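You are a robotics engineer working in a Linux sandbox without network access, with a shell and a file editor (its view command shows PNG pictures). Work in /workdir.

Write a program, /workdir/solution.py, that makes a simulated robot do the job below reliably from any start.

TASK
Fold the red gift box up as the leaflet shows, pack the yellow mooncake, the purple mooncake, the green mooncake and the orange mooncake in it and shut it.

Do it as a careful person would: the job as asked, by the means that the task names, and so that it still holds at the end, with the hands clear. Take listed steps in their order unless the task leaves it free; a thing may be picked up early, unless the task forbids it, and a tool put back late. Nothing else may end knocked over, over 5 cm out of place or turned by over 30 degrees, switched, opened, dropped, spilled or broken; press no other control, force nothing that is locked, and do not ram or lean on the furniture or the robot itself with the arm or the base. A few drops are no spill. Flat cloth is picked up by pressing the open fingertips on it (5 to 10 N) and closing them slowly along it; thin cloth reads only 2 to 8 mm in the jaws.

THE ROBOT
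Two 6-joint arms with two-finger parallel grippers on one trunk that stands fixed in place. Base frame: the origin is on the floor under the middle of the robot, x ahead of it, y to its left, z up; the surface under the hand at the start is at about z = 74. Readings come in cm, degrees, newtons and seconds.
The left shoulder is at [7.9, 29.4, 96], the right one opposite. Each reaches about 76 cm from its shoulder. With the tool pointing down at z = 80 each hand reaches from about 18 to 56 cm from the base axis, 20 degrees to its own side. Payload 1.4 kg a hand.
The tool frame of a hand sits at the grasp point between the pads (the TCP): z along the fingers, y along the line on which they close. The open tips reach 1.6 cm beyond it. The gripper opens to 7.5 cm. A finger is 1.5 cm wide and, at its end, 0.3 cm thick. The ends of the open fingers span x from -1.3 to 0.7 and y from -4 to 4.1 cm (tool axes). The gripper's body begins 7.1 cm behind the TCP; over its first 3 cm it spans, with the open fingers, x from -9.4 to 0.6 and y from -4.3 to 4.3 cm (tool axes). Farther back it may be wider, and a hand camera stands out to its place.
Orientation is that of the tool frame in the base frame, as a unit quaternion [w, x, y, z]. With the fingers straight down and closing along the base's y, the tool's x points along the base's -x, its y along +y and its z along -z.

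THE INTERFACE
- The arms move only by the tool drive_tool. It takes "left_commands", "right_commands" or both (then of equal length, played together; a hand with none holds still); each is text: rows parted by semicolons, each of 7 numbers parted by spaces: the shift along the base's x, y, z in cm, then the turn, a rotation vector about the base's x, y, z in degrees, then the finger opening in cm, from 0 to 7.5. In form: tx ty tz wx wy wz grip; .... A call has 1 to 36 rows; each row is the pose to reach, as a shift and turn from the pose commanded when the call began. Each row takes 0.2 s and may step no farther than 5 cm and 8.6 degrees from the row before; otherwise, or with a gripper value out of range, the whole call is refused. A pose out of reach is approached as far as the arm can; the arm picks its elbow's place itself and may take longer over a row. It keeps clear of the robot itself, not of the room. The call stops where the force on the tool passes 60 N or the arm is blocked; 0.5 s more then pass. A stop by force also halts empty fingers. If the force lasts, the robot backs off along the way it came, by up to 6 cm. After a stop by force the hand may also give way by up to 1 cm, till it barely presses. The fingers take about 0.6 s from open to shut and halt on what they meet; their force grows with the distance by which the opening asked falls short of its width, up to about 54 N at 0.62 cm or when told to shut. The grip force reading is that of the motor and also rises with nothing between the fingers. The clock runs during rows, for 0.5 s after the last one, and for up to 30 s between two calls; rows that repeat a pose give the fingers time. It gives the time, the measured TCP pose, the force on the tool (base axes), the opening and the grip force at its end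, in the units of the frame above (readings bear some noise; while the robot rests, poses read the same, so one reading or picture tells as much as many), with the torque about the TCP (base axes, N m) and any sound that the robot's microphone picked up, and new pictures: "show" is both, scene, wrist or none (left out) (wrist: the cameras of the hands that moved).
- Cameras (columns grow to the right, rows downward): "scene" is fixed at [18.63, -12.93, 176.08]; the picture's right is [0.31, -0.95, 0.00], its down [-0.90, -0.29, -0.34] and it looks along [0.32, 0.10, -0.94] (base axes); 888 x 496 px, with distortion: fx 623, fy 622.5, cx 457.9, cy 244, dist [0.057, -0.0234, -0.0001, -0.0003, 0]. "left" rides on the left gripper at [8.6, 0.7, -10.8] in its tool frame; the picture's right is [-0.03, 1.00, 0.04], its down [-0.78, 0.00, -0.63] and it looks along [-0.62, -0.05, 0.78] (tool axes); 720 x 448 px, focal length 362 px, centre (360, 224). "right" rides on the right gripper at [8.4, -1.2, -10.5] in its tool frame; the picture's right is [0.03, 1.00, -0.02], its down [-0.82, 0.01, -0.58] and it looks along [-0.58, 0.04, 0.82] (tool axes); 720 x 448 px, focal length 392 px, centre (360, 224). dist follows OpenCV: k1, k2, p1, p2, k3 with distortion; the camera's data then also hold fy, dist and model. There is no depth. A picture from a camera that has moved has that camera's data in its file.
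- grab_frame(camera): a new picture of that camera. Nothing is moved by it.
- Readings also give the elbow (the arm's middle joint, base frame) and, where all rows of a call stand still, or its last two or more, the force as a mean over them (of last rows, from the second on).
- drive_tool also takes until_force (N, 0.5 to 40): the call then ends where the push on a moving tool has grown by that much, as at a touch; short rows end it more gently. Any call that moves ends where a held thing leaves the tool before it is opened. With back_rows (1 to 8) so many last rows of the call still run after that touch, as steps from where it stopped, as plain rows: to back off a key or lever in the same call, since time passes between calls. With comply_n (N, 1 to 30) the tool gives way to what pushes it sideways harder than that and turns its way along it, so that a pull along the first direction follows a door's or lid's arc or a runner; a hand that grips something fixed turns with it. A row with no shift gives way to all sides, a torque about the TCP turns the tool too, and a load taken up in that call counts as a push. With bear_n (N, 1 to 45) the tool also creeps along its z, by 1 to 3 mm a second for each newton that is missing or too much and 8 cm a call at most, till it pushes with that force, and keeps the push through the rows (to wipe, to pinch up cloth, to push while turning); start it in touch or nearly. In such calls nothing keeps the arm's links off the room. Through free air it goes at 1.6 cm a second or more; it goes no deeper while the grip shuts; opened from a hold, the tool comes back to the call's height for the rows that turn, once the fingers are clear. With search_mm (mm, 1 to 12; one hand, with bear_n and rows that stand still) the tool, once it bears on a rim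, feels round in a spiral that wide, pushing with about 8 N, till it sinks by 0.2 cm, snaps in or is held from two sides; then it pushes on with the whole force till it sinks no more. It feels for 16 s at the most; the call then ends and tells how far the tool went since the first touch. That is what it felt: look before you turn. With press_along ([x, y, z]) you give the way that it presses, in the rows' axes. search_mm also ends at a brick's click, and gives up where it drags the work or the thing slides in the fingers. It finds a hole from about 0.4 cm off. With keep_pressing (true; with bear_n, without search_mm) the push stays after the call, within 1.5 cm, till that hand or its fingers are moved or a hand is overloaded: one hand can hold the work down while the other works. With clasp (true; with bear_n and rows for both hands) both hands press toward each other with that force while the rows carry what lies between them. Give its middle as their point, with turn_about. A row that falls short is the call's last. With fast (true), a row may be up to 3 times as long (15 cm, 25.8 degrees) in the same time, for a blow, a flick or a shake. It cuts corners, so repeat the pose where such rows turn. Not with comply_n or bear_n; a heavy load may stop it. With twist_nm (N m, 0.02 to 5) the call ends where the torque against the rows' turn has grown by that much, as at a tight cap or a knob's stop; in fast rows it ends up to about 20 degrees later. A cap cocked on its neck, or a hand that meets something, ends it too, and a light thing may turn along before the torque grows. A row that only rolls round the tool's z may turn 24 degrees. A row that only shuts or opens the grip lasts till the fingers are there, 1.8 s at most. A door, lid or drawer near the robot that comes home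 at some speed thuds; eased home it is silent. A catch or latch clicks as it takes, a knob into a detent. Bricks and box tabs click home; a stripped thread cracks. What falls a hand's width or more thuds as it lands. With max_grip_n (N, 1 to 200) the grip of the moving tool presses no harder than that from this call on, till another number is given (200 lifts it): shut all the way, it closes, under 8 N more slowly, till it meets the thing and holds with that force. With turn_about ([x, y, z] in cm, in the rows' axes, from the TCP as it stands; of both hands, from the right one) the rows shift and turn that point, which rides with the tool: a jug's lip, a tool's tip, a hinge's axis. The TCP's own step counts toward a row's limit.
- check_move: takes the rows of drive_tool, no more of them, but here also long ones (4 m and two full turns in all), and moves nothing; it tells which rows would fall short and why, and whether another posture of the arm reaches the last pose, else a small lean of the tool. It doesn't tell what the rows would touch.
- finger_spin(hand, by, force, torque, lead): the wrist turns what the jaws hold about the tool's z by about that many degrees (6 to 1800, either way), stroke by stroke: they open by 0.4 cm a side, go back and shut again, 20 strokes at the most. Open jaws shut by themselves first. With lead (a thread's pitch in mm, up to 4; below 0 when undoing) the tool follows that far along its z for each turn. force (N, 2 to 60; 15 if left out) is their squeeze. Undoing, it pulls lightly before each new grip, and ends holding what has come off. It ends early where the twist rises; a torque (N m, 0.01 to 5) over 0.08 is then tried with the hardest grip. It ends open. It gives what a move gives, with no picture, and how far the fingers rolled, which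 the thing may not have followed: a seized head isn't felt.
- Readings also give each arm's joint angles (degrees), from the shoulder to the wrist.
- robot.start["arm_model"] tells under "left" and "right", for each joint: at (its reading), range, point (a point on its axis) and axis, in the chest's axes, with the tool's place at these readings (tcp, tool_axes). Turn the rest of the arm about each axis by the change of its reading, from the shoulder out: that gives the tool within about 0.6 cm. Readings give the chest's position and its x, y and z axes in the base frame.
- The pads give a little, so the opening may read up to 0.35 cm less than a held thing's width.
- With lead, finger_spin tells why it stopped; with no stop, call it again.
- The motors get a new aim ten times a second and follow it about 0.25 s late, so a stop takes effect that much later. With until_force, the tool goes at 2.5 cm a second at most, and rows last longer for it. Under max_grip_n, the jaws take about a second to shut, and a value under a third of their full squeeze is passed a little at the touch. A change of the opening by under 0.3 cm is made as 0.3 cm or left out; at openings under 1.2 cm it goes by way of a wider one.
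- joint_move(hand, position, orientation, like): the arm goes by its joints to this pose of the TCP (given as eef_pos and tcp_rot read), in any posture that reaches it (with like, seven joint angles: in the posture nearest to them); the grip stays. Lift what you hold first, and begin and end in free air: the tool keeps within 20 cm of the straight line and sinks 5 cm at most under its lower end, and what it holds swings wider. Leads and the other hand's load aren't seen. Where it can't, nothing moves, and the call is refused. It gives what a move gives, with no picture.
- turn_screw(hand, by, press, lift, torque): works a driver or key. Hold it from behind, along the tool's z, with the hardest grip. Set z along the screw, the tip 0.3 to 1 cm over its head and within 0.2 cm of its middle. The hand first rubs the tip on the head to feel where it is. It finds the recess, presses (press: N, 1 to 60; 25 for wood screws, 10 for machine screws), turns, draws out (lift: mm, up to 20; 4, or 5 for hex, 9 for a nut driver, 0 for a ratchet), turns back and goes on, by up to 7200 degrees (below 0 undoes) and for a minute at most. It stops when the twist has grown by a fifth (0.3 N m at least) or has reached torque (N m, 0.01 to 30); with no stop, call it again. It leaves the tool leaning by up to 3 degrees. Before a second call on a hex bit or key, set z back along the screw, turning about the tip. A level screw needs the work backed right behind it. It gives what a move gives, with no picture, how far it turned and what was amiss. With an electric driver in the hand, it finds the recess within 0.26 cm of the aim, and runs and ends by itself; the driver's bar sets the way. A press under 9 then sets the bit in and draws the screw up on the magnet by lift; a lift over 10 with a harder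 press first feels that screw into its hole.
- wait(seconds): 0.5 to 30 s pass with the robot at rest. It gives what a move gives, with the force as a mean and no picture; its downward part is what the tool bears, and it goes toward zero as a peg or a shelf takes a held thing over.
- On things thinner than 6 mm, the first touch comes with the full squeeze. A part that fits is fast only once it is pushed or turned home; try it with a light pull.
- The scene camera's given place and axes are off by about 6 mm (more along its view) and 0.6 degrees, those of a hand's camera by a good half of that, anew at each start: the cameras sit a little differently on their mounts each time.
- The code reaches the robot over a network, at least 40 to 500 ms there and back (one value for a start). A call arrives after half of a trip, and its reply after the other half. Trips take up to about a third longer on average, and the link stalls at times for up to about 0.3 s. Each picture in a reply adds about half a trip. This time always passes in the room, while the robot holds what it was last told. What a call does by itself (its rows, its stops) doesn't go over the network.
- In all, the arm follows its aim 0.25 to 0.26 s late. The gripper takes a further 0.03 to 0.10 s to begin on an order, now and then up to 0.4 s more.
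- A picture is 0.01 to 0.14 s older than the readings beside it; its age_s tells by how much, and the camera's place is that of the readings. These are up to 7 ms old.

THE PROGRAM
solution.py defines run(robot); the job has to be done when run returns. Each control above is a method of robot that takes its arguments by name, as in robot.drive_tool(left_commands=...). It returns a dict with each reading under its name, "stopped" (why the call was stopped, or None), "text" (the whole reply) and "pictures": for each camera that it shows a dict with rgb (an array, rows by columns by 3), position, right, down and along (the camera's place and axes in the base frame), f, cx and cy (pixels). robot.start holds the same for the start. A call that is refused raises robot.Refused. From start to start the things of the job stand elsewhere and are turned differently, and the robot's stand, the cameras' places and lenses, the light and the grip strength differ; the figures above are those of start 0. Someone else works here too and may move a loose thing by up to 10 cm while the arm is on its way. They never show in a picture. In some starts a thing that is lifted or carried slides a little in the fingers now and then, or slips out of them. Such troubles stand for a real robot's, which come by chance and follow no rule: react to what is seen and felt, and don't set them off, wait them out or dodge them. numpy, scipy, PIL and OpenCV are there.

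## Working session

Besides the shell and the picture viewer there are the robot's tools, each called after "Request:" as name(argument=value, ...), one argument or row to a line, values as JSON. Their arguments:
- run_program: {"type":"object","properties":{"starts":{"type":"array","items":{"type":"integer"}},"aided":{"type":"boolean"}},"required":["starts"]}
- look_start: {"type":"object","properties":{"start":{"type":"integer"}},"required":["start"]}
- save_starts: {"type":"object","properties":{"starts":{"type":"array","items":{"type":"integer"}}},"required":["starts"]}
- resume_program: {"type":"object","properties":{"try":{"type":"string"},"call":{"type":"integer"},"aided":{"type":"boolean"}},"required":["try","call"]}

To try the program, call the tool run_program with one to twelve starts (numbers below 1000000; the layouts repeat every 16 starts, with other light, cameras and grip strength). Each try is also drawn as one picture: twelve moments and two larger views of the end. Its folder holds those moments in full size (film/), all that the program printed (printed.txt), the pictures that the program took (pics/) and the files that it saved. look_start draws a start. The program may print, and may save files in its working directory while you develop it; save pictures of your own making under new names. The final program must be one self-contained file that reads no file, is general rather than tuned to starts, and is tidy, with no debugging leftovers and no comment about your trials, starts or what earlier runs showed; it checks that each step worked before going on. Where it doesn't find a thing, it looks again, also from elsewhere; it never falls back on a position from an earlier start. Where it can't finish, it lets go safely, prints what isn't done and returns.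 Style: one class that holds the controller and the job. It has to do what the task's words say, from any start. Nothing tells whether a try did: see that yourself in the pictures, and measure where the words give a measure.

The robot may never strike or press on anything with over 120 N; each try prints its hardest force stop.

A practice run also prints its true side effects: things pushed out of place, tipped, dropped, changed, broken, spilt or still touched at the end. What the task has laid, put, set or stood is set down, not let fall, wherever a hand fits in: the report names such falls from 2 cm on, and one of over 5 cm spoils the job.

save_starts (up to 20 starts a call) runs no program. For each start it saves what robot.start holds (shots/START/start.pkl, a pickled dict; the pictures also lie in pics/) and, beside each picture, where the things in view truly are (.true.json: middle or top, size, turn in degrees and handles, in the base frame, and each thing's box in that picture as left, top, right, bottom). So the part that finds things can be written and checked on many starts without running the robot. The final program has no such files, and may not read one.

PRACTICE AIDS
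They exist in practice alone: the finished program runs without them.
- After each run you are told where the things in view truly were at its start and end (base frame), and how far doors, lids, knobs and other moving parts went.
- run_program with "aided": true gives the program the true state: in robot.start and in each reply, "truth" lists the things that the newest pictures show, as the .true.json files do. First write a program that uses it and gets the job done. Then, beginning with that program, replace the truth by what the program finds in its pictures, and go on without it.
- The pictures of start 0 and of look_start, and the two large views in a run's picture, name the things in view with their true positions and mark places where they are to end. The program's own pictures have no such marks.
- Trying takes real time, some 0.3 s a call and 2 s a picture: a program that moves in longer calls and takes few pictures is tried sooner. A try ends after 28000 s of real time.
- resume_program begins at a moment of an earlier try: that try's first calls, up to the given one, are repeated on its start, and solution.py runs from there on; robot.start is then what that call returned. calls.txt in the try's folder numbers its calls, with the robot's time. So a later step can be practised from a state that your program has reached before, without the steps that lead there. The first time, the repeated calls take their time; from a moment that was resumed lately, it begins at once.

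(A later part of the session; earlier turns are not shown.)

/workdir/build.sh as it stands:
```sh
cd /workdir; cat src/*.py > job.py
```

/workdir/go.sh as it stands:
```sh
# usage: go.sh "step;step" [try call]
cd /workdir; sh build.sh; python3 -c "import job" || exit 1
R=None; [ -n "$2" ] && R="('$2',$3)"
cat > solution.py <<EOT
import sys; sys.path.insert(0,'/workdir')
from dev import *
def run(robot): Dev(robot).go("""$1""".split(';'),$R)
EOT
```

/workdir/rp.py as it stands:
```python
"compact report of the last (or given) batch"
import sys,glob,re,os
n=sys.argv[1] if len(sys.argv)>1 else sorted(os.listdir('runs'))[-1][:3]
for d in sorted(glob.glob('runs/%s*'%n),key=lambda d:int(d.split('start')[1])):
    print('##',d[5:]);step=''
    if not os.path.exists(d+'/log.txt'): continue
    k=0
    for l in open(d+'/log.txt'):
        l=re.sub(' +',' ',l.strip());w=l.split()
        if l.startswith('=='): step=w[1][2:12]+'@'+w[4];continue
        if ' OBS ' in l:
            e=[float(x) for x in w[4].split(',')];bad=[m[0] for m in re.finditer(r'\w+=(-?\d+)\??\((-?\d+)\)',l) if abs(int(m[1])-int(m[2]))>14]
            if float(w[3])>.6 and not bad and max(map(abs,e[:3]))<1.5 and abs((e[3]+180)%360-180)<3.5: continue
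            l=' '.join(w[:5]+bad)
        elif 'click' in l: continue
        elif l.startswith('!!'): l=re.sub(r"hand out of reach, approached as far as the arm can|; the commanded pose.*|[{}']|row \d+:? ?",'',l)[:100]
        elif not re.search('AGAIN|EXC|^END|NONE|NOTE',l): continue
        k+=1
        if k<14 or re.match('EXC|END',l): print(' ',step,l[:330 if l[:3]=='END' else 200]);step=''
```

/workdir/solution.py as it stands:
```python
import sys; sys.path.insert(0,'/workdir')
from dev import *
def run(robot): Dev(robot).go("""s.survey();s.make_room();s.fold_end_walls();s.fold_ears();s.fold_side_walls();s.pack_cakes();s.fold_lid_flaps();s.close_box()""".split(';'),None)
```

```bash
cd /workdir && ls runs | tail -40 | tr '\n' ' ' && python3 rp.py 102 | cut -c1-260
```

```text
096_start4 097_start0 097_start1 097_start10 097_start12 097_start14 097_start2 097_start3 097_start4 097_start5 097_start6 097_start7 097_start8 098_start0 098_start1 098_start11 098_start12 098_start13 098_start14 098_start15 098_start2 098_start3 098_start5 098_start7 098_start9 099_start5 100_start5 101_start15 102_start1 102_start10 102_start12 102_start13 102_start14 102_start15 102_start2 102_start3 102_start5 102_start6 102_start7 102_start9 ## 102_start1
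  make_room(@24 42 MEAS pur d15.1 NONE
   44 MEAS pur d15.1 NONE
   46 MEAS pur d7.7 NONE
   48 MEAS pur d7.7 NONE
   53 MEAS gre d25.2 NONE
   55 MEAS gre d25.2 NONE
   57 MEAS gre d32.8 NONE
   59 MEAS gre d32.8 NONE
  fold_end_w@129 -- fold the front wall 272 AGAIN1
  fold_ears(@322 -- fold the left back ear 464 AGAIN1
  fold_side_@482 532 OBS rs 0.84 0.3,0.0,-0.3,-0.5 llw=24?(0)
  close_box(@832 END 883 t1583 box(45.4 0.5 73.3 -13 t0) yel[3.5 -3.7 1.3] pur[-1.9 3.6 1.3] gre[-1.9 -3.2 1.3] ora[3.5 3.6 1.3] bw=91 rbe=90 lfe=90 fw=90 row=90 rlw=96 lid=91 low=90 rwt=91 lwt=86 liw=93 tf=88 lbe=90 rfe=90 riw=89 llw=92
## 102_start2
  fold_lid_f@664 715 OBS ls 0.86 -0.1,0.2,-0.1,-0.1 llw=113?(98)
   721 OBS ls 0.91 -0.1,0.3,-0.1,-0.1 llw=113?(98)
  close_box(@763 END 810 t1741 box(45.8 -3.5 75.1 9 t0) yel[3.4 -3.6 1.3] pur[-2.4 3.6 1.3] gre[-2.3 -3.6 1.3] ora[3.4 3.4 1.3] row=90 rwt=88 rfe=90 riw=92 rbe=90 low=90 lwt=89 fw=89 lbe=90 liw=90 lfe=90 bw=91 llw=97 lid=91 rlw=96 tf=88
## 102_start3
  fold_end_w@150 !! stopped: stopped in (right hand): the held thing left the tool
   !! stopped: stopped in (right hand): the held thing left the tool
   !! right : "(the arm cant take that pose from this posture; short by 1.1 cm and 0.0 degrees)"
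  close_box(@763 END 812 t1527 box(43.6 0.8 75.0 0 t0) yel[3.4 3.5 1.5] pur[3.4 -3.5 1.5] gre[-2.2 3.4 1.5] ora[-2.2 -4.1 1.5] rfe=90 row=90 rwt=92 riw=88 fw=90 lfe=90 rbe=90 low=90 lwt=90 bw=91 liw=89 lbe=90 llw=97 lid=92 rlw=98 tf=88
## 102_start5
  make_room(@24 36 MEAS ora d8.6 NONE
   38 MEAS ora d8.6 NONE
   40 MEAS gre d6.9 NONE
   42 MEAS gre d6.9 NONE
   45 MEAS gre d12.5 NONE
   47 MEAS gre d12.5 NONE
   49 MEAS gre d8.0 NONE
   51 MEAS gre d8.0 NONE
  fold_end_w@125 -- fold the front wall 210 AGAIN1
   -- fold the front wall 231 AGAIN2
   NOTE 251 I could not fold the front wall
   NOTE refind 255
   260 OBS lrs 0.11 -8.8,8.3,-0.1,-35.8
   EXC Unfinished('I could not fold the front wall') [('fold_end_walls', 1806), ('bend', 1759), ('until', 92), ('until', 1740)]
   END 423 t765 box(42.7 -0.3 75.0 -3 t0) yel(38.5 33.1 76.0 -167 t0) pur(34.0 -49.9 76.0 70 t0) gre(46.5 -42.4 76.0 -108 t0) ora(50.1 34.3 76.0 95 t0) bw=58 llw=25
## 102_start6
  make_room(@24 45 MEAS yel d1.3 NONE
   53 MEAS yel d1.5 NONE
  fold_end_w@187 -- fold the front wall 271 AGAIN1
   -- fold the front wall 293 AGAIN2
   NOTE 313 I could not fold the front wall
   NOTE refind 317
   322 OBS lrs 0.15 -7.7,8.9,-0.3,-45.3
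   -- fold the front wall 325 AGAIN1
   -- fold the front wall 346 AGAIN1
   -- fold the front wall 367 AGAIN2
   NOTE 389 I could not fold the front wall
   NOTE refind 393
   398 OBS lrs 0.10 -11.4,1.8,-0.2,-0.2
   EXC Unfinished('I could not fold the front wall') [('fold_end_walls', 1806), ('bend', 1759), ('until', 92), ('until', 1740)]
   END 479 t919 box(63.8 -0.5 73.2 -12 t0) yel(55.1 -34.0 74.2 -6 t0) pur(39.2 55.0 74.2 -143 t0) gre(65.9 -29.8 74.2 1 t0) ora(28.2 58.1 74.2 -129 t0) llw=22 bw=58
## 102_start7
  fold_side_@447 498 OBS rs 0.86 0.1,0.1,-0.0,0.3 llw=28?(0)
   527 OBS rs 0.84 0.1,-0.4,-0.0,-0.7 llw=28?(8)
   537 OBS rs 0.81 0.0,-0.2,-0.0,-0.4 llw=28?(8)
  close_box(@798 END 847 t1571 box(44.5 0.1 75.0 -1 t0) yel[-2.7 4.0 1.3] pur[3.3 -3.1 1.3] gre[-2.5 -3.6 1.3] ora[3.2 4.1 1.3] liw=93 lwt=87 lfe=90 low=90 lbe=90 rfe=90 riw=88 rwt=91 fw=89 bw=91 llw=96 lid=92 row=90 rbe=90 rlw=96 tf=88
## 102_start9
  make_room(@24 36 MEAS ora d7.6 NONE
   38 MEAS ora d7.6 NONE
   81 MEAS pur d8.8 NONE
   83 MEAS pur d8.8 NONE
   85 MEAS pur d8.8 NONE
  close_box(@740 END 786 t1432 box(44.1 -0.9 73.5 4 t0) yel[-2.0 3.9 1.3] pur[-2.0 -3.6 1.3] gre[3.5 3.6 1.3] ora[3.5 -3.5 1.3] low=90 lwt=90 liw=89 lfe=90 lbe=90 fw=89 bw=91 llw=97 lid=91 row=90 rfe=90 riw=88 rwt=92 rbe=90 rlw=98 tf=88
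## 102_start10
  fold_end_w@174 -- fold the front wall 261 AGAIN1
  close_box(@808 END 856 t1587 box(44.7 -0.6 74.6 1 t0) yel[-1.8 -3.7 1.3] pur[3.5 -3.3 1.3] gre[3.5 3.4 1.3] ora[-1.7 3.1 1.3] low=90 lwt=87 rfe=90 liw=92 lfe=90 lbe=90 row=90 rwt=92 fw=89 riw=88 bw=91 llw=100 lid=91 rbe=90 tf=89 rlw=99
## 102_start12
  make_room(@24 49 MEAS yel d8.2 NONE
   51 MEAS yel d8.2 NONE
   53 MEAS yel d8.2 NONE
   !! right : "(the arm cant take that pose from this posture; short by 0.0 cm and 3.0 degrees)"
  fold_end_w@185 !! stopped: stopped in (right hand): the held thing left the tool
  pack_cakes@580 623 MEAS yel d1.2 NONE
   631 MEAS yel d0.7 NONE
   639 MEAS yel d0.7 NONE
   647 MEAS yel d0.8 NONE
   655 MEAS yel d0.6 NONE
   NOTE 655 the orange mooncake cannot be picked up
   NOTE refind 659
   664 OBS lrs 0.35 -11.9,0.6,-0.2,0.2
   EXC Unfinished('I could not pack the orange mooncake') [('pack_cakes', 1869), ('until', 92), ('until', 1740)]
   END 872 t1426 box(44.9 0.4 73.5 -1 t0) yel(42.4 -50.5 74.6 -31 t0) pur(35.4 -59.8 74.6 42 t0) gre[3.5 3.3 1.4] ora(48.7 34.6 74.6 98 t0) lfe=90 lwt=92 low=90 liw=87 fw=89 riw=100 lbe=90 rwt=79 rfe=90 bw=89 row=90 rbe=90 rlw=15
## 102_start13
  pack_cakes@522 630 MEAS gre d5.9 NONE
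   632 MEAS gre d7.8 NONE
   634 MEAS gre d7.8 NONE
  fold_lid_f@664 712 OBS ls 0.86 0.5,0.1,-0.2,0.9 llw=113?(96)
  close_box(@761 END 810 t1437 box(45.6 -2.2 75.1 7 t0) yel[3.4 -3.7 1.4] pur[3.5 3.6 1.4] gre[-1.9 -3.5 1.4] ora[-2.0 3.6 1.4] rfe=90 liw=89 lwt=90 row=90 low=90 fw=89 lbe=90 rwt=87 riw=92 lfe=90 llw=96 bw=91 lid=91 rbe=90 tf=88 rlw=95
## 102_start14
  fold_end_w@159 !! stopped: stopped in (left hand): the held thing left the tool
  fold_side_@427 476 OBS rs 0.81 0.0,0.3,-0.3,0.5 llw=30?(0)
  fold_lid_f@688 !! stopped: stopped in (right hand): the held thing left the tool
  close_box(@787 -- tuck the lid in 834 AGAIN1
   869 OBS ls 0.75 -0.9,0.4,-0.3,-0.7 tf=90?(64)
   -- tuck the lid in 869 AGAIN2
   904 OBS ls 0.70 -1.3,0.6,-0.3,-0.3 tf=90?(64)
   EXC Unfinished('I could not tuck the lid in') [('close_box', 1878), ('until', 92), ('until', 1740)]
   END 904 t1510 box(52.1 1.1 73.6 11 t0) yel[-3.3 4.8 1.5] pur[2.4 4.2 1.5] gre[-3.3 -4.3 1.5] ora[2.8 -3.8 1.5] lfe=90 low=90 lwt=88 fw=91 liw=91 rfe=90 lbe=90 bw=91 row=90 rwt=90 riw=89 llw=97 lid=54 rbe=90 rlw=97 tf=64
## 102_start15
  fold_end_w@136 -- fold the front wall 233 AGAIN1
  close_box(@775 END 823 t1547 box(43.8 -0.3 74.7 -3 t0) yel[-2.5 3.4 1.4] pur[-2.5 -3.6 1.4] gre[3.3 -3.5 1.4] ora[3.3 3.7 1.4] lfe=90 low=90 lwt=87 liw=92 fw=89 row=90 rwt=92 rfe=90 riw=88 lbe=90 rbe=90 bw=91 llw=99 lid=91 rlw=99 tf=88
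```

```bash
cd /workdir && ls -ld --time-style=full-iso runs/099* runs/100* runs/101* | cut -c30-; for r in 099_start5 100_start5 101_start15; do echo == $r; diff runs/$r/job_used.py job.py | grep -c '^[<>]'; tail -1 runs/$r/log.txt | cut -c1-200; done; diff runs/099_start5/job_used.py runs/100_start5/job_used.py | cut -c1-200; cat lg.sh; sh lg.sh 102_start5 188 232 | cut -c1-170
```

```text
 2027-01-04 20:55:33.874318198 +0000 runs/099_start5
 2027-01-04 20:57:34.418323282 +0000 runs/100_start5
 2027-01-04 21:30:18.018406104 +0000 runs/101_start15
== 099_start5
216
END 185 t321 box(43.9 -0.6 75.0 0 t0) yel(38.5 33.1 76.0 -167 t0) pur(34.0 -49.9 76.0 70 t0) gre(45.5 -48.0 76.0 -116 t0) ora(50.0 33.9 76.0 95 t0) bw=58 llw=11
== 100_start5
216
 210 p l -13.1,2.1,7.8 e -0.2,0.1,-0.1 w7.5   
== 101_start15
216
END 604 t1060 box(43.8 0.5 74.7 -8 t0) yel(37.3 36.7 75.8 -78 t0) pur(33.2 -45.2 75.8 109 t0) gre(45.7 -43.3 75.8 -108 t0) ora(48.9 36.1 75.8 8 t0) lbe=90 low=90 liw=92 lwt=89 lfe=90 bw=87 llw=6 fw=87
# usage: lg.sh run from to
awk -v a=$2 -v b=$3 '{l=$0;sub(/^\./,"",l);split(l,w," ");if(w[1]~/^[0-9]+$/)n=w[1]+0;if(n>=a&&n<=b&&($0!~/^\./||ENVIRON["ALL"]))print}' runs/$1/log.txt | sed 's/  */ /g' | cut -c1-${W:-150}
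 188 travel l 2.6,7.4,17.0 e -0.1,-0.1,-0.6 w7.5 LIM34 
 190 OBS ls 0.94 -0.1,-0.5,-0.1,0.3 bw=59 llw=25 0.3s
-- fold the front wall 190 
-- fold the front wall 190 
 191 let_go r -4.8,4.2,6.8 e 0.5,-0.2,0.4 w2.6 
 194 lever l -10.1,3.6,1.1 e -0.2,0.1,-0.2 w7.5 
 195 settle l -9.8,3.5,1.2 e 0.0,-0.0,-0.1 w7.5 
 196 lever l -9.4,3.6,0.3 e -0.7,0.1,0.2 w7.5 
 197 lever l -9.9,4.0,0.1 e -0.5,0.5,-0.2 w7.4 
 198 lever l -9.9,3.9,0.1 e -0.4,0.4,-0.1 w7.1 
 199 lever l -9.9,3.9,0.0 e -0.2,0.4,-0.1 w6.9 
 200 lever l -9.9,3.9,-0.1 e -0.1,0.4,-0.2 w6.6 
 201 lever l -9.9,3.9,-0.2 e 0.1,0.4,-0.2 w6.6 
 202 lever l -9.9,3.9,-0.2 e 0.3,0.4,-0.2 w6.6 
 203 lever l -8.4,3.9,1.9 e 0.6,0.4,-0.6 w5.9 
 205 lever l -9.2,3.9,1.3 e 0.3,0.4,-0.4 w6.0 
 206 lever l -9.9,3.6,2.0 e -0.4,0.1,0.4 w7.5 
 207 lever l -12.1,4.0,6.9 e -0.2,0.3,-0.2 w7.5 
 210 OBS ls 0.94 -0.2,-0.3,-0.1,0.3 bw=58 llw=24 0.5s
-- fold the front wall 210 AGAIN1
 213 lever l -9.9,3.6,1.1 e -0.0,0.1,-0.1 w7.5 
 214 settle l -9.9,3.5,1.1 e -0.1,-0.0,-0.2 w7.5 
 215 settle l -9.8,3.5,1.1 e 0.0,-0.0,-0.2 w7.5 
 216 settle l -9.8,3.4,1.2 e 0.0,-0.1,-0.0 w7.5 
 217 lever l -9.4,3.5,0.3 e -0.7,-0.0,0.1 w7.5 
 218 lever l -9.8,3.8,0.1 e -0.5,0.3,-0.2 w7.5 
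 219 lever l -9.9,3.8,0.1 e -0.3,0.3,-0.1 w7.2 
 220 lever l -9.8,3.7,-0.0 e -0.1,0.2,-0.2 w6.9 
 221 lever l -9.7,3.7,0.0 e 0.2,0.2,-0.1 w6.7 
 222 lever l -9.7,3.8,-0.1 e 0.3,0.3,-0.2 w6.6 
 223 lever l -9.7,3.8,-0.1 e 0.4,0.3,-0.2 w6.6 
 224 lever l -8.3,3.8,2.0 e 0.7,0.3,-0.6 w6.1 
 226 lever l -9.0,3.8,1.2 e 0.5,0.3,-0.4 w6.0 
 227 lever l -9.7,3.6,2.0 e -0.2,0.1,0.4 w7.5 
 228 lever l -11.9,4.0,6.9 e -0.2,0.4,-0.1 w7.5 
 231 OBS ls 0.94 -0.3,-0.3,-0.1,0.2 bw=58 llw=24 0.5s
-- fold the front wall 231 AGAIN2
```

```bash
cd /workdir && for d in runs/102*; do echo "# $d"; awk '/^--/{a=$0} / lever /{l=l" "$0"\n"; n++; if(n==4||n==9||n==10) printf "%s | ", $0} / OBS /{if(n>0) print ""; n=0}' $d/log.txt | sed 's/  */ /g; s/lever //g' | cut -c1-230; done | head -70
```

```text
# runs/102_start1
 142 l -0.2,19.2,-0.3 e -0.5,-0.7,-0.5 w7.2 | 147 l -0.6,17.8,1.6 e -0.9,-1.3,-1.1 w6.2 box(30.4 -1.6 73.3 -53 t0) lwt=5 liw=48 | 149 l -0.3,18.6,1.0 e -0.6,-1.4,-0.7 w6.4 lwt=0 liw=25 | 
 182 l 19.0,11.2,-0.8 e -1.0,-0.1,-1.0 w6.8 | 187 l 19.3,10.1,1.1 e -0.7,-0.4,-1.5 w5.4 llw=51 | 189 l 19.4,10.9,0.9 e -0.6,-0.4,-0.7 w5.5 llw=26 | 
 260 l -8.7,3.5,0.3 e -0.1,0.0,0.1 w7.1 | 265 l -7.5,3.4,1.9 e 0.9,-0.1,-0.5 w5.9 LIM4 box(43.4 4.0 73.3 -13 t0) | 267 l -8.1,3.3,1.3 e 0.7,-0.2,-0.3 w5.9 LIM4 | 
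 281 l -9.7,3.9,0.2 e -0.1,0.4,-0.0 w7.2 | 286 l -7.1,3.8,1.7 e 2.0,0.3,-0.8 w6.0 LIM4 box(45.2 3.1 73.3 -15 t0) bw=60 fw=34 | 288 l -7.7,3.6,1.1 e 2.0,0.1,-0.5 w6.0 LIM4 fw=20 | 
 330 r -0.1,20.1,0.3 e -0.4,0.2,0.1 w7.2 | 335 r 0.1,17.7,2.5 e -0.2,-1.4,-0.2 w6.3 box(46.1 4.1 73.3 -19 t0) rwt=8 riw=44 | 337 r 0.2,18.9,1.5 e -0.1,-0.9,-0.1 w6.3 rwt=0 riw=24 | 
# runs/102_start10
 187 l 19.5,11.6,-0.3 e -0.5,0.2,-0.5 w6.6 | 192 l 20.3,9.1,1.9 e 0.3,-1.8,-0.5 w5.4 LIM3 llw=44 | 194 l 19.6,11.0,1.0 e -0.4,-0.6,-0.5 w5.5 LIM3 llw=25 | 
 249 l -10.0,3.9,-0.2 e -0.4,0.4,-0.4 w7.2 | 254 l -8.2,4.0,1.7 e 0.7,0.5,-0.9 w5.9 fw=4 | 256 l -9.0,4.1,1.0 e 0.5,0.6,-0.6 w6.0 | 
 268 l -10.1,4.0,-0.1 e -0.4,0.5,-0.3 w7.2 | 273 l -8.7,4.1,1.7 e 0.6,0.6,-0.7 w5.9 fw=45 | 275 l -9.5,4.1,1.0 e 0.3,0.6,-0.6 w5.9 fw=27 | 
 318 l -0.4,19.9,-0.4 e -0.7,0.1,-0.7 w7.2 box(44.9 0.4 74.6 -3 t0) | 323 l 0.0,18.6,1.8 e -0.3,-0.4,-1.0 w5.9 box(45.2 0.4 74.6 -2 t0) liw=47 | 325 l -0.4,19.8,0.9 e -0.7,-0.1,-0.7 w5.8 liw=25 | 
 340 r 0.1,19.2,-0.0 e -0.2,-0.1,-0.2 w7.1 | 345 r 0.3,17.8,2.2 e 0.0,-0.4,-0.7 w6.1 box(45.5 0.7 74.6 -3 t0) rwt=6 riw=45 | 347 r 0.3,19.0,1.3 e -0.0,-0.1,-0.4 w5.9 rwt=-0 riw=25 | 
# runs/102_start12
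 197 r 19.1,11.4,-0.5 e -0.9,0.1,-0.7 w6.7 | 202 r 19.4,9.1,1.5 e -0.6,-1.1,-1.3 w5.9 box(38.4 -11.4 73.5 -12 t0) rlw=57 | 206 r 18.9,10.8,0.6 e -1.1,-0.3,-1.0 w5.4 box(38.3 -10.9 73.5 -13 t0) rlw=25 | 
 257 l -10.1,4.0,0.1 e -0.2,0.5,-0.2 w7.2 | 262 l -7.5,4.0,1.8 e 1.7,0.5,-0.7 w6.1 LIM4 box(46.9 -3.4 73.5 -2 t0) fw=39 bw=63 | 264 l -8.3,3.9,1.1 e 1.5,0.4,-0.6 w6.2 LIM4 fw=21 | 
 308 l -0.5,20.1,-0.3 e -0.8,0.1,-0.5 w7.2 | 313 l -0.0,18.2,2.0 e -0.3,-1.1,-0.7 w6.2 box(47.3 -3.0 73.5 -7 t0) lwt=6 liw=44 | 315 l -0.3,19.5,1.1 e -0.6,-0.6,-0.5 w6.3 lwt=0 liw=25 | 
 329 r -0.1,19.7,-0.4 e -0.4,0.1,-0.6 w7.2 | 334 r 0.2,17.6,1.8 e -0.1,-1.0,-1.0 w6.1 box(47.8 -2.0 73.5 -10 t0) riw=45 rwt=5 | 336 r -0.3,18.8,0.9 e -0.6,-0.7,-0.8 w6.0 riw=24 rwt=-0 | 
# runs/102_start13
 151 r 19.0,11.1,-0.5 e -1.0,0.0,-0.6 w6.7 | 156 r 19.3,10.0,1.3 e -0.7,-0.4,-1.3 w5.7 LIM3 rlw=50 | 158 r 19.5,11.0,1.2 e -0.5,-0.1,-0.4 w5.6 LIM3 rlw=25 | 
 215 l -10.1,3.8,-0.1 e -0.5,0.3,-0.3 w7.2 box(40.3 -2.4 75.1 7 t0) | 220 l -7.8,3.7,2.1 e 1.0,0.2,-0.5 w6.3 box(41.2 -2.5 75.1 4 t0) fw=43 | 222 l -8.7,3.7,1.4 e 0.6,0.2,-0.4 w6.3 fw=24 | 
 267 l -0.1,19.9,-0.1 e -0.4,0.0,-0.4 w7.2 | 272 l 0.3,18.1,2.2 e -0.0,-0.9,-0.6 w6.2 box(42.8 -2.1 75.1 1 t0) liw=50 | 274 l -0.1,19.1,1.2 e -0.4,-0.7,-0.5 w6.4 liw=25 | 
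 288 r -0.4,20.0,-0.1 e -0.7,0.0,-0.4 w7.2 box(42.6 -2.1 75.1 1 t0) | 293 r 0.0,18.0,2.2 e -0.3,-1.1,-0.6 w6.3 box(43.0 -1.6 75.1 0 t0) rwt=7 riw=42 | 295 r -0.1,19.1,1.1 e -0.4,-0.9,-0.5 w6.3 rwt=0 riw=23 | 
# runs/102_start14
 172 l 19.3,11.7,-0.2 e -0.7,0.3,-0.4 w6.8 | 177 l 19.0,9.9,2.3 e -1.0,-0.5,-0.4 w5.8 llw=57 | 181 l 19.4,11.7,1.0 e -0.6,0.4,-0.6 w5.5 llw=27 | 
 237 l -9.5,3.8,0.1 e -0.1,0.3,-0.1 w7.2 | 242 l -8.7,3.6,2.1 e 0.3,0.1,-0.4 w6.1 LIM4 fw=42 | 244 l -9.4,3.7,1.4 e 0.2,0.2,-0.2 w6.1 LIM4 fw=24 | 
 287 l 0.2,20.2,-0.1 e -0.1,0.2,-0.3 w7.3 | 292 l 0.5,18.3,2.2 e 0.2,-0.6,-0.7 w6.1 liw=48 | 294 l 0.3,19.5,1.3 e 0.0,-0.3,-0.4 w6.2 liw=25 | 
 308 r -0.0,19.9,-0.1 e -0.3,0.1,-0.3 w7.2 | 313 r 0.2,18.2,2.1 e -0.1,-0.7,-0.7 w6.1 riw=48 | 315 r 0.2,19.3,1.2 e -0.1,-0.5,-0.5 w6.2 riw=25 | 
# runs/102_start15
 146 l 19.3,11.2,-0.3 e -0.7,-0.1,-0.5 w6.8 | 151 l 20.1,9.4,1.8 e 0.1,-1.1,-0.7 w5.4 LIM3 llw=21 | 153 l 19.6,11.2,0.9 e -0.4,-0.1,-0.6 w5.4 LIM3 | 
 221 l -9.6,3.7,0.2 e -0.2,0.2,-0.0 w7.2 | 226 l -8.6,3.7,1.9 e 0.4,0.2,-0.5 w5.7 | 228 l -9.3,3.8,1.2 e 0.2,0.3,-0.4 w5.8 | 
 242 l -9.8,3.7,0.1 e -0.3,0.2,-0.1 w7.1 | 247 l -8.4,3.6,2.1 e 0.5,0.1,-0.4 w6.4 fw=46 | 249 l -9.3,3.7,1.4 e 0.2,0.2,-0.3 w6.5 fw=26 | 
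 291 l -0.0,20.0,-0.2 e -0.3,0.0,-0.4 w7.2 box(43.1 0.0 74.7 -7 t0) | 296 l 0.4,18.4,2.1 e 0.1,-0.6,-0.8 w6.1 liw=51 | 298 l -0.0,19.6,1.2 e -0.3,-0.1,-0.5 w6.0 liw=26 | 
 311 r -0.0,20.0,-0.1 e -0.3,0.1,-0.3 w7.2 | 316 r 0.3,18.3,2.2 e -0.0,-0.7,-0.6 w6.3 rwt=7 riw=45 | 318 r 0.3,19.4,1.3 e -0.0,-0.4,-0.4 w6.3 rwt=-0 riw=25 | 
# runs/102_start2
 150 r 19.2,11.0,-0.4 e -0.8,-0.2,-0.6 w6.7 | 155 r 19.7,9.5,1.7 e -0.3,-1.0,-0.8 w5.5 rlw=54 | 157 r 19.4,10.7,0.9 e -0.6,-0.5,-0.6 w5.6 rlw=27 | 
 213 l -10.1,3.9,-0.1 e -0.5,0.4,-0.3 w7.2 | 218 l -7.9,3.8,2.0 e 0.9,0.3,-0.7 w6.3 box(41.4 -8.3 75.1 6 t0) fw=42 | 220 l -8.9,4.0,1.2 e 0.5,0.5,-0.5 w6.3 fw=23 | 
 266 l -0.2,19.9,-0.2 e -0.5,0.1,-0.4 w7.2 | 271 l 0.2,18.1,2.2 e -0.1,-0.8,-0.6 w6.1 box(42.7 -7.4 75.1 1 t0) liw=50 | 273 l 0.1,19.4,1.2 e -0.2,-0.3,-0.4 w6.2 liw=26 | 
 287 r -0.7,19.8,-0.4 e -1.0,-0.1,-0.7 w7.3 | 292 r -0.2,18.0,1.9 e -0.5,-1.2,-0.8 w6.3 box(42.9 -7.1 75.1 -1 t0) rwt=6 riw=44 | 294 r -0.5,19.1,1.2 e -0.8,-0.9,-0.5 w6.4 rwt=0 riw=24 | 
# runs/102_start3
 162 r 19.7,11.6,-0.2 e -0.3,0.3,-0.4 w6.8 | 167 r 19.8,9.8,1.9 e -0.2,-0.6,-0.7 w5.6 LIM3 rlw=56 | 171 r 19.7,11.7,1.0 e -0.3,0.5,-0.6 w5.3 LIM3 rlw=17 | 
 232 l -9.8,3.8,0.2 e -0.2,0.3,-0.0 w7.2 | 237 l -8.5,3.8,2.2 e 0.6,0.3,-0.3 w6.3 LIM4 fw=44 | 239 l -9.3,3.6,1.6 e 0.3,0.1,-0.1 w6.4 LIM4 fw=27 | 
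 283 l -0.3,20.0,-0.0 e -0.6,0.1,-0.3 w7.3 | 288 l -0.0,18.3,2.3 e -0.3,-0.5,-0.6 w6.2 lwt=2 liw=50 | 290 l -0.1,19.5,1.3 e -0.4,-0.2,-0.4 w6.3 lwt=-0 liw=25 | 
 304 r -0.1,20.4,-0.1 e -0.4,0.4,-0.3 w7.3 | 309 r 0.2,18.4,2.3 e -0.1,-0.7,-0.6 w6.3 rwt=4 riw=49 | 311 r 0.2,19.8,1.3 e -0.1,-0.1,-0.4 w6.3 rwt=0 riw=26 | 
# runs/102_start5
 138 l 18.9,10.7,-0.7 e -1.1,-0.3,-0.9 w6.7 | 143 l 19.4,9.5,1.2 e -0.5,-0.9,-1.3 w5.3 LIM3 llw=49 | 145 l 19.1,10.6,0.7 e -0.9,-0.5,-0.8 w5.4 LIM3 llw=23 | 
 198 l -9.9,3.9,0.1 e -0.4,0.4,-0.1 w7.1 | 203 l -8.4,3.9,1.9 e 0.6,0.4,-0.6 w5.9 | 205 l -9.2,3.9,1.3 e 0.3,0.4,-0.4 w6.0 | 
 219 l -9.9,3.8,0.1 e -0.3,0.3,-0.1 w7.2 | 224 l -8.3,3.8,2.0 e 0.7,0.3,-0.6 w6.1 | 226 l -9.0,3.8,1.2 e 0.5,0.3,-0.4 w6.0 | 
 239 l -9.8,3.8,0.1 e -0.3,0.3,-0.1 w7.1 | 244 l -8.2,3.8,1.9 e 0.7,0.3,-0.6 w6.0 | 246 l -9.0,3.8,1.3 e 0.5,0.3,-0.4 w6.0 | 
 273 l -10.2,3.9,0.1 e -0.4,0.4,-0.1 w7.2 | 280 l -8.8,3.9,1.8 e 0.8,0.4,-0.6 w5.8 | 282 l -9.5,3.9,1.1 e 0.6,0.4,-0.4 w5.9 | 
 298 l -10.3,3.9,0.1 e -0.4,0.4,-0.2 w7.2 | 303 l -8.6,4.0,1.8 e 1.0,0.5,-0.5 w5.7 | 305 l -9.4,3.9,1.2 e 0.8,0.4,-0.3 w5.8 | 
 320 l -10.2,4.0,0.1 e -0.4,0.5,-0.1 w7.2 | 327 l -8.7,4.1,1.9 e 0.8,0.6,-0.5 w5.8 | 329 l -9.5,4.0,1.2 e 0.6,0.5,-0.4 w5.9 | 
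 356 l -9.9,3.9,0.0 e -0.4,0.4,-0.2 w7.2 | 361 l -8.4,3.9,1.9 e 0.7,0.4,-0.5 w5.8 | 363 l -9.2,3.9,1.2 e 0.5,0.4,-0.4 w5.8 | 
 377 l -10.2,3.8,0.1 e -0.3,0.3,-0.1 w7.1 | 382 l -8.6,4.0,1.8 e 1.0,0.5,-0.5 w5.7 | 384 l -9.4,3.9,1.2 e 0.8,0.4,-0.3 w5.8 | 
 399 l -9.9,3.8,0.2 e -0.3,0.3,-0.1 w7.1 | 404 l -8.5,3.9,2.0 e 0.7,0.4,-0.5 w6.0 | 406 l -9.3,3.8,1.3 e 0.5,0.3,-0.3 w6.0 | 
# runs/102_start6
 199 l 19.3,11.3,0.0 e -0.7,0.1,-0.2 w6.6 | 204 l 20.8,7.9,2.0 e 0.8,-2.3,-0.7 w5.5 LIM3 box(48.5 11.6 73.2 39 t0) llw=44 | 206 l 20.5,8.7,0.9 e 0.5,-2.3,-0.8 w5.5 LIM3 llw=18 | 
 259 l -8.7,3.5,-0.2 e 0.0,-0.0,-0.4 w7.5 | 264 l -4.9,3.2,1.8 e 2.7,-0.3,-1.0 w5.8 LIM4 box(48.8 3.1 73.2 -3 t0) bw=64 | 266 l -5.5,3.1,1.1 e 2.7,-0.4,-0.7 w5.9 LIM4 | 
 281 l -9.4,3.6,0.2 e -0.0,0.1,0.0 w7.3 | 286 l -5.6,3.3,1.6 e 3.2,-0.2,-1.0 w5.9 LIM4 box(51.9 2.5 73.2 -5 t0) | 288 l -6.0,3.2,1.1 e 3.3,-0.3,-0.6 w5.9 LIM4 | 
 301 l -9.6,3.4,0.2 e -0.2,-0.1,-0.0 w7.2 | 306 l -1.7,1.2,1.0 e 5.1,-1.2,-0.4 w5.8 LIM34 box(57.6 0.3 73.2 -10 t0) | 308 l -2.8,3.0,0.6 e 6.6,-0.5,-1.1 w5.9 LIM34 | 
 334 l -9.8,3.7,0.2 e -0.2,0.2,-0.0 w7.2 | 339 l -5.5,2.3,1.3 e 2.9,-0.8,-0.7 w6.0 LIM34 box(57.3 0.8 73.2 -7 t0) bw=60 | 341 l -6.1,3.1,1.0 e 3.5,-0.4,-0.7 w6.0 LIM34 | 
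 355 l -9.4,3.5,0.1 e -0.2,-0.0,-0.1 w7.2 | 360 l -5.4,3.3,1.1 e 3.2,-0.2,-1.4 w6.0 LIM34 box(59.6 0.4 73.2 -8 t0) | 362 l -5.6,3.0,0.9 e 3.4,-0.4,-0.7 w6.0 LIM34 | 
 377 l -9.8,3.7,0.1 e -0.2,0.2,-0.1 w7.2 | 382 l -6.0,3.8,0.6 e 3.4,0.1,-2.0 w6.0 LIM34 box(61.5 0.4 73.2 -10 t0) | 384 l -6.1,3.6,0.7 e 3.7,0.0,-1.0 w6.0 LIM34 | 
 411 l -9.9,3.8,0.1 e -0.2,0.3,-0.1 w7.2 | 416 l -7.0,4.4,0.4 e 3.2,0.6,-2.3 w5.8 LIM34 box(62.8 -0.2 73.2 -11 t0) bw=58 | 418 l -7.2,4.0,0.2 e 3.2,0.3,-1.6 w5.8 LIM34 | 
 433 l -9.9,3.6,0.1 e -0.2,0.1,-0.1 w7.2 | 438 l -7.1,3.1,0.4 e 3.2,-0.9,-2.5 w5.8 LIM34 box(64.0 -1.1 73.2 -11 t0) | 440 l -6.5,2.9,0.1 e 3.2,-0.6,-1.5 w5.9 LIM34 | 
 455 l -10.0,3.8,-0.0 e -0.3,0.3,-0.2 w7.2 | 460 l -8.1,3.4,0.5 e 1.5,-0.1,-1.9 w6.0 LIM3 box(64.7 -1.0 73.2 -12 t0) | 462 l -8.5,3.4,0.2 e 1.6,-0.1,-1.4 w6.0 LIM3 | 
# runs/102_start7
 182 l 19.5,11.6,-0.2 e -0.5,0.3,-0.4 w6.7 | 187 l 19.9,10.0,1.9 e -0.1,-0.2,-0.8 w5.6 llw=57 | 189 l 19.7,11.3,1.2 e -0.3,0.3,-0.4 w5.6 llw=28 | 
 242 l -9.3,3.9,-0.3 e 0.0,0.4,-0.5 w7.4 | 247 l -6.8,4.0,2.1 e 1.4,0.5,-0.6 w6.7 LIM4 box(46.2 2.9 75.0 -1 t0) fw=43 | 249 l -7.6,3.9,1.4 e 1.3,0.4,-0.4 w6.8 LIM4 fw=24 | 
 293 l -0.4,19.9,-0.4 e -0.7,0.1,-0.7 w7.3 bw=64 | 298 l 0.2,18.4,2.2 e -0.1,-0.6,-0.5 w6.3 liw=48 lwt=5 | 300 l -0.2,19.5,1.2 e -0.5,-0.3,-0.4 w6.4 liw=27 lwt=0 | 
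 313 r -0.2,20.3,-0.1 e -0.5,0.4,-0.3 w7.3 | 318 r 0.1,18.5,2.1 e -0.2,-0.8,-0.5 w6.1 riw=47 rwt=4 | 320 r 0.0,19.8,1.3 e -0.3,-0.2,-0.3 w6.2 riw=26 rwt=0 | 
```

```bash
cd /workdir && cat x1.py && sed -n 1,135p src/a_head.py
```

```text
from dev import *
def fine(s,who,n=3,cam=None):
    "plays the rows of one method in small calls, with a scene picture after each"
    play=Dev.play
    def p(s,h,r,**kw):
        if who in [f.name for f in traceback.extract_stack()[-3:]] and 'travel' not in [f.name for f in traceback.extract_stack()]:
            for i in range(0,len(r),n):
                play(s,h,r[i:i+n],**kw)
                if cam: cv2.imwrite('s%d.png'%s.n,s.view(cam).picture['rgb'][...,::-1])
        else: play(s,h,r,**kw)
    Dev.play=p
"""Folds a roll-end gift box from its flat blank, packs four mooncakes and shuts the lid.

Lengths are in cm and angles in degrees.  The box frame has its origin on the table under the
middle of the box floor, X toward the lid and Y to the left.  Hand poses are those of the point
between the fingertips.  They are written for the left hand and mirrored for the right one.
"""
import re
from collections import namedtuple

import cv2
import numpy as np
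from scipy.spatial import cKDTree
from scipy.spatial.distance import cdist
from scipy.spatial.transform import Rotation

X, Y, Z = np.eye(3)
SIDE = {'left': 1, 'right': -1}
OTHER = {'left': 'right', 'right': 'left'}
CAKE_HUES = {'purple': (215, 340), 'green': (75, 200), 'yellow': (13, 75), 'orange': (13, 75)}   # the last two go alike
TABLE, TABLE_HALF = 74, 62
CAKE_HEIGHT = 2.4
CAKE_GRIP = 4       # N; well under what dents a cake
SLOPES = (22, 42)   # of the fingers, to pass the front wall and the open lid with a cake
LEAFLET_HALF, LEAFLET_LENGTH, LEAFLET_LEAN = 21, 29.7, 27

# A waypoint; what is left out stays as it was.  `push` is the force that the fingertips exert.
Way = namedtuple('Way', 'at axes grip push', defaults=(None,) * 4)


def turn(vector):
    """Rotation matrix of a rotation vector."""
    return cv2.Rodrigues(np.radians(np.asarray(vector, float)))[0]


def turn_of(matrix):
    """Rotation vector of a rotation matrix."""
    return Rotation.from_matrix(matrix).as_rotvec(degrees=True)


def sin(angle):
    return np.sin(np.radians(angle))


def cos(angle):
    return np.cos(np.radians(angle))


def bearing(x, y):
    return np.degrees(np.arctan2(y, x))


def wrap(angle, period=360):
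    return (angle + period / 2) % period - period / 2


def tool(yaw=0, ahead=0, inward=0):
    """Tool axes: fingers down, tipped away from the camera, tipped to the right, then yawed."""
    return turn(Z * yaw) @ turn(-X * inward) @ turn(-Y * ahead) @ DOWN


def beads(start, end, radii, count):
    """A row of spheres, each as x, y, z, radius."""
    return np.c_[np.linspace(start, end, count), np.linspace(*radii, count)]


# ---------------------------------------------------------------------------- the arm

DOWN = np.diag([-1., 1, -1])
UPPER_ARM, FOREARM, WRIST_LINK = 26.4, np.array([24.5, 0, 6]), 7.4
WRIST_TO_TIP, TCP_TO_TIP = np.array([4.4, 0, 18.23]), 1.6
LOWEST = np.array([-146, -86, -72, -176, -86, -115.])
HIGHEST = np.array([146, 116, 83, -3, 86, 115.])
STIFFNESS = np.array([80, 80, 80, 10, 10, 10.])        # N m per radian

FINGER = np.vstack([beads([.3, .2, -.25], [-.6, 1.2, -6.6], (.25, 1.2), 8),
                    beads([-.4, .2, -.25], [-5, 1, -5.4], (.25, 1), 8),
                    beads([-1.2, .5, -2.6], [-2.8, 1.2, -6.6], (.5, 1.2), 3),
                    beads([-4.6, 1.1, -6.9], [-8.3, 1.1, -6.9], (1.1, 1.1), 3)])
FINGER_EDGES = np.array([[x, k * (.35 + .28 * up), -up] for up in np.arange(0, 6.1, .25)
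                         for x in (.55, -.65 - up) for k in (1, -1)])
PALM = np.vstack([beads([x, -3.2, -9], [x, 3.2, -9], (1.2, 1.2), 4) for x in (-.6, -3.1, -5.7, -8.2)]
                 + [beads([-4.4, 0, -12.1], [-4.4, 0, -19.6], (3, 3), 4),
                    beads([0, .3, -13.3], [7, .9, -13.3], (.8, .8), 5), [[9, 1, -13.3, 2]]])
HEEL = np.array([.6, 0, -8.7])                         # the palm's edge on the camera's side
EYE = np.array([8.4, .8, -12.3])
WRIST = np.array([[8, 0, -7.4, 3.4], [6, 0, -7.4, 3.4], [3, 0, -3, 3], [0, -1, 0, 3.6], [0, 1, 0, 3.6]])
LOWER_LINK = beads([3, 0, 6], [22, 0, 6], (3.3, 3), 7)
UPPER_LINK = beads([0, 0, 10], [0, 0, UPPER_ARM], (4.2, 4.5), 5)
TRUNK = np.array([[-10, -43.7, 76.5], [17.6, 43.7, 86.8]])      # with the gap that the robot keeps


def shoulder(hand):
    return np.array([6, 30 * SIDE[hand], 96.])


def links(hand, joints):
    """Origin and axes of the upper arm, the forearm, the wrist and the fingertips."""
    swing = turn(Z * joints[0])
    upper, fore, wrist = (swing @ turn(Y * pitch) for pitch in np.cumsum(joints[1:4]))
    axes = wrist @ turn(X * joints[4]) @ turn(Z * joints[5]) @ DOWN
    root = shoulder(hand) + 2 * swing[:, 0]
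    elbow = root + UPPER_ARM * upper[:, 2]
    knuckle = elbow + fore @ FOREARM
    tip = knuckle - WRIST_LINK * wrist[:, 2] + axes @ WRIST_TO_TIP
    return (root, upper), (elbow, fore), (knuckle, wrist), (tip, axes)


def jacobian(hand, joints):
    """Motion of the fingertips (shift, then turn) per radian of each joint."""
    (root, upper), (elbow, _), (knuckle, wrist), (tip, axes) = links(hand, joints)
    centre = tip - axes @ WRIST_TO_TIP
    about = np.array([Z, upper[:, 1], upper[:, 1], upper[:, 1], wrist[:, 0], -axes[:, 2]])
    arms = tip - np.array([shoulder(hand), root, elbow, knuckle, centre, centre])
    return np.c_[np.cross(about, arms), about].T


def solve_arm(hand, tip, axes, offsets=0):
    """Motor angles for a fingertip pose; at the joints' limits the place counts more than the axes."""
    centre = tip - axes @ WRIST_TO_TIP - shoulder(hand)
    swing = bearing(*centre[:2])
    m = turn(-Z * swing) @ axes @ DOWN
    pitch = bearing(m[2, 2], m[0, 2])
    out = np.hypot(*centre[:2]) - 2 + WRIST_LINK * sin(pitch)
    up = centre[2] + WRIST_LINK * cos(pitch)
    fore = np.linalg.norm(FOREARM)
    bend = (out ** 2 + up ** 2 - UPPER_ARM ** 2 - fore ** 2) / (2 * UPPER_ARM * fore)
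    bend = np.degrees(np.arccos(np.clip(bend, -1, 1)))
    lift = bearing(up, out) - bearing(UPPER_ARM + fore * cos(bend), fore * sin(bend))
    elbow = bend - 90 + bearing(FOREARM[0], FOREARM[2])
    exact = np.array([swing, lift, elbow, pitch - lift - elbow,
                      -bearing(np.hypot(*m[1, :2]), m[1, 2]), bearing(m[1, 1], m[1, 0])]) - offsets
    joints = np.clip(exact, LOWEST, HIGHEST)
    if (joints == exact).all():
        return joints
    weight = np.array([1, 1, 1, 3, 3, 3.])
```

```bash
cd /workdir && sh go.sh "__import__('x1').fine(s,'lever',6,'left');s.lever('left', 'front wall', (3.5, FLOOR_X), WALL, tool(180, 25), 90, 42)" 102_start5 190
```

```text
(no output)
```

Request:
resume_program(
  try="102_start5",
  call=190,
  aided=true,
)

```text
start 5: the program ran to its end; ended at 380 s after 45 calls; force stops 0; side effects: none; picture: runs/103_start5/film.png
truly, at the start (base frame, cm): red gift box middle [32.4, -5.8, 75.0], turned -108.0 degrees; yellow mooncake middle [38.5, 33.1, 76.0], turned -167.0 degrees; red gift box inside top [32.7, -5.9, 75.1], turned -108.0 degrees; purple mooncake middle [34.0, -49.9, 76.0], turned 70.0 degrees; green mooncake middle [47.4, -32.9, 76.0], turned -75.0 degrees; orange mooncake middle [50.1, 15.8, 76.0], turned 141.0 degrees; red gift box left front ear middle [27.2, 8.9, 75.0], turned to -0.0 degrees (shut 90.0, open 0.0); red gift box left wall top middle [37.5, 9.9, 75.0], turned to 0.0 degrees (shut 90.0, open 0.0); red gift box left outer wall middle [36.4, 6.5, 75.0], turned to 0.0 degrees (shut 90.0, open 0.0); red gift box left inner wall middle [38.5, 13.1, 75.0], turned to 0.0 degrees (shut 90.0, open 0.0); red gift box right wall top middle [27.2, -21.5, 75.0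], turned to 0.0 degrees (shut 90.0, open 0.0); red gift box right inner wall middle [26.2, -24.7, 75.0], turned to 0.0 degrees (shut 90.0, open 0.0); red gift box right outer wall middle [28.3, -18.2, 75.0], turned to 0.0 degrees (shut 90.0, open 0.0); red gift box right back ear middle [37.5, -20.5, 75.0], turned to 0.0 degrees (shut 90.0, open 0.0); red gift box left back ear middle [45.1, 3.0, 75.0], turned to 0.0 degrees (shut 90.0, open 0.0); red gift box front wall middle [23.3, -2.9, 75.0], turned to 0.0 degrees (shut 90.0, open 0.0)
truly, at the end (base frame, cm): red gift box middle [42.8, -0.3, 75.0], turned -93.0 degrees; red gift box inside top [43.2, -0.3, 75.1], turned -93.0 degrees; purple mooncake middle [34.0, -49.9, 76.0], turned 70.0 degrees; green mooncake middle [46.5, -42.4, 76.0], turned -108.0 degrees; orange mooncake middle [50.1, 34.3, 76.0], turned 95.0 degrees; red gift box left front ear middle [34.0, 12.5, 75.0], turned to 0.0 degrees (shut 90.0, open 0.0); red gift box front wall middle [33.2, 0.2, 75.0], turned to 0.1 degrees (shut 90.0, open 0.0); red gift box left outer wall middle [43.4, 12.7, 75.0], turned to 0.0 degrees (shut 90.0, open 0.0); red gift box left wall top middle [43.6, 16.2, 75.0], turned to -0.0 degrees (shut 90.0, open 0.0); red gift box left inner wall middle [43.7, 19.6, 75.0], turned to -0.0 degrees (shut 90.0, open 0.0); red gift box right front ear middle [32.7, -12.2, 75.0], turned to 0.2 degrees (shut 90.0, open 0.0); red gift box left back ear middle [51.3, 11.7, 77.6], turned to 1.0 degrees (shut 90.0, open 0.0); red gift box left lid wing middle [55.6, 9.9, 86.2], turned to 24.8 degrees (shut 90.0, open 0.0); red gift box back wall middle [50.8, -0.7, 77.7], turned to 58.0 degrees (shut 90.0, open 0.0);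 red gift box right inner wall middle [41.8, -20.2, 75.0], turned to -0.0 degrees (shut 90.0, open 0.0); red gift box lid middle [55.8, -0.9, 85.6], turned to 0.1 degrees (shut 90.0, open 0.0)
truly, parts that move: red gift box left front ear turns from 90 (shut) to 0 (open) degrees: -0 at the start, -0 to -0 on the way, 0 at the end; red gift box left wall top turns from 90 (shut) to 0 (open) degrees: 0 at the start, 0 to 0 on the way, -0 at the end; red gift box left outer wall turns from 90 (shut) to 0 (open) degrees: 0 at the start, 0 to 0 on the way, 0 at the end; red gift box left inner wall turns from 90 (shut) to 0 (open) degrees: 0 at the start, 0 to 0 on the way, -0 at the end; red gift box right wall top turns from 90 (shut) to 0 (open) degrees: 0 at the start, 0 to 0 on the way, 0 at the end; red gift box right inner wall turns from 90 (shut) to 0 (open) degrees: 0 at the start, 0 to 0 on the way, -0 at the end; red gift box right outer wall turns from 90 (shut) to 0 (open) degrees: 0 at the start, 0 to 0 on the way, -0 at the end; red gift box right back ear turns from 90 (shut) to 0 (open) degrees: 0 at the start, 0 to 0 on the way, 0 at the end
```

```bash
cd /workdir && sh lg.sh 103_start5 0 45 | cut -c1-120; ls runs/103_start5/s*.png | tr '\n' ' '; cat > zm.py <<'EOF'
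import sys,cv2,numpy as np,glob,re
d=sys.argv[1];x0,y0,x1,y1=map(int,sys.argv[2].split(','));cols=int(sys.argv[3]);W=int(sys.argv[4])
F=[f'runs/{d}/s{n}.png' for n in sys.argv[5:]] or sorted(glob.glob(f'runs/{d}/s[0-9]*.png'),key=lambda f:int(re.findall(r'\d+',f)[-1]))
I=[]
for f in F:
    im=cv2.imread(f)[y0:y1,x0:x1];im=cv2.resize(im,(W,W*(y1-y0)//(x1-x0)),interpolation=cv2.INTER_CUBIC);im=(255*(im/255.)**.7).astype(np.uint8)
    cv2.putText(im,f.split('/')[-1],(3,14),0,.5,(0,255,255));I.append(im)
while len(I)%cols: I.append(0*I[0])
cv2.imwrite('v/m.png',np.vstack([np.hstack(I[i:i+cols]) for i in range(0,len(I),cols)]))
EOF
python3 zm.py 103_start5 200,130,520,280 3 560 $(ls runs/103_start5/s*.png | sed 's/.*\/s//;s/.png//' | sort -n | sed -n '2,13p')
```

```text
== __import__('x1').fine(s,'lever',6,'left') from call 190 t 320.4
== s.lever('left', 'front wall', (3.5, FLOOR_X), WALL, tool(180, 25), 90, 42) from call 190 t 320.4
runs/103_start5/s194.png runs/103_start5/s196.png runs/103_start5/s198.png runs/103_start5/s200.png runs/103_start5/s202.png runs/103_start5/s204.png runs/103_start5/s206.png runs/103_start5/s208.png runs/103_start5/s210.png runs/103_start5/s212.png runs/103_start5/s214.png runs/103_start5/s216.png runs/103_start5/s218.png runs/103_start5/s220.png runs/103_start5/s222.png runs/103_start5/s225.png runs/103_start5/s227.png runs/103_start5/s229.png runs/103_start5/s231.png 
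```

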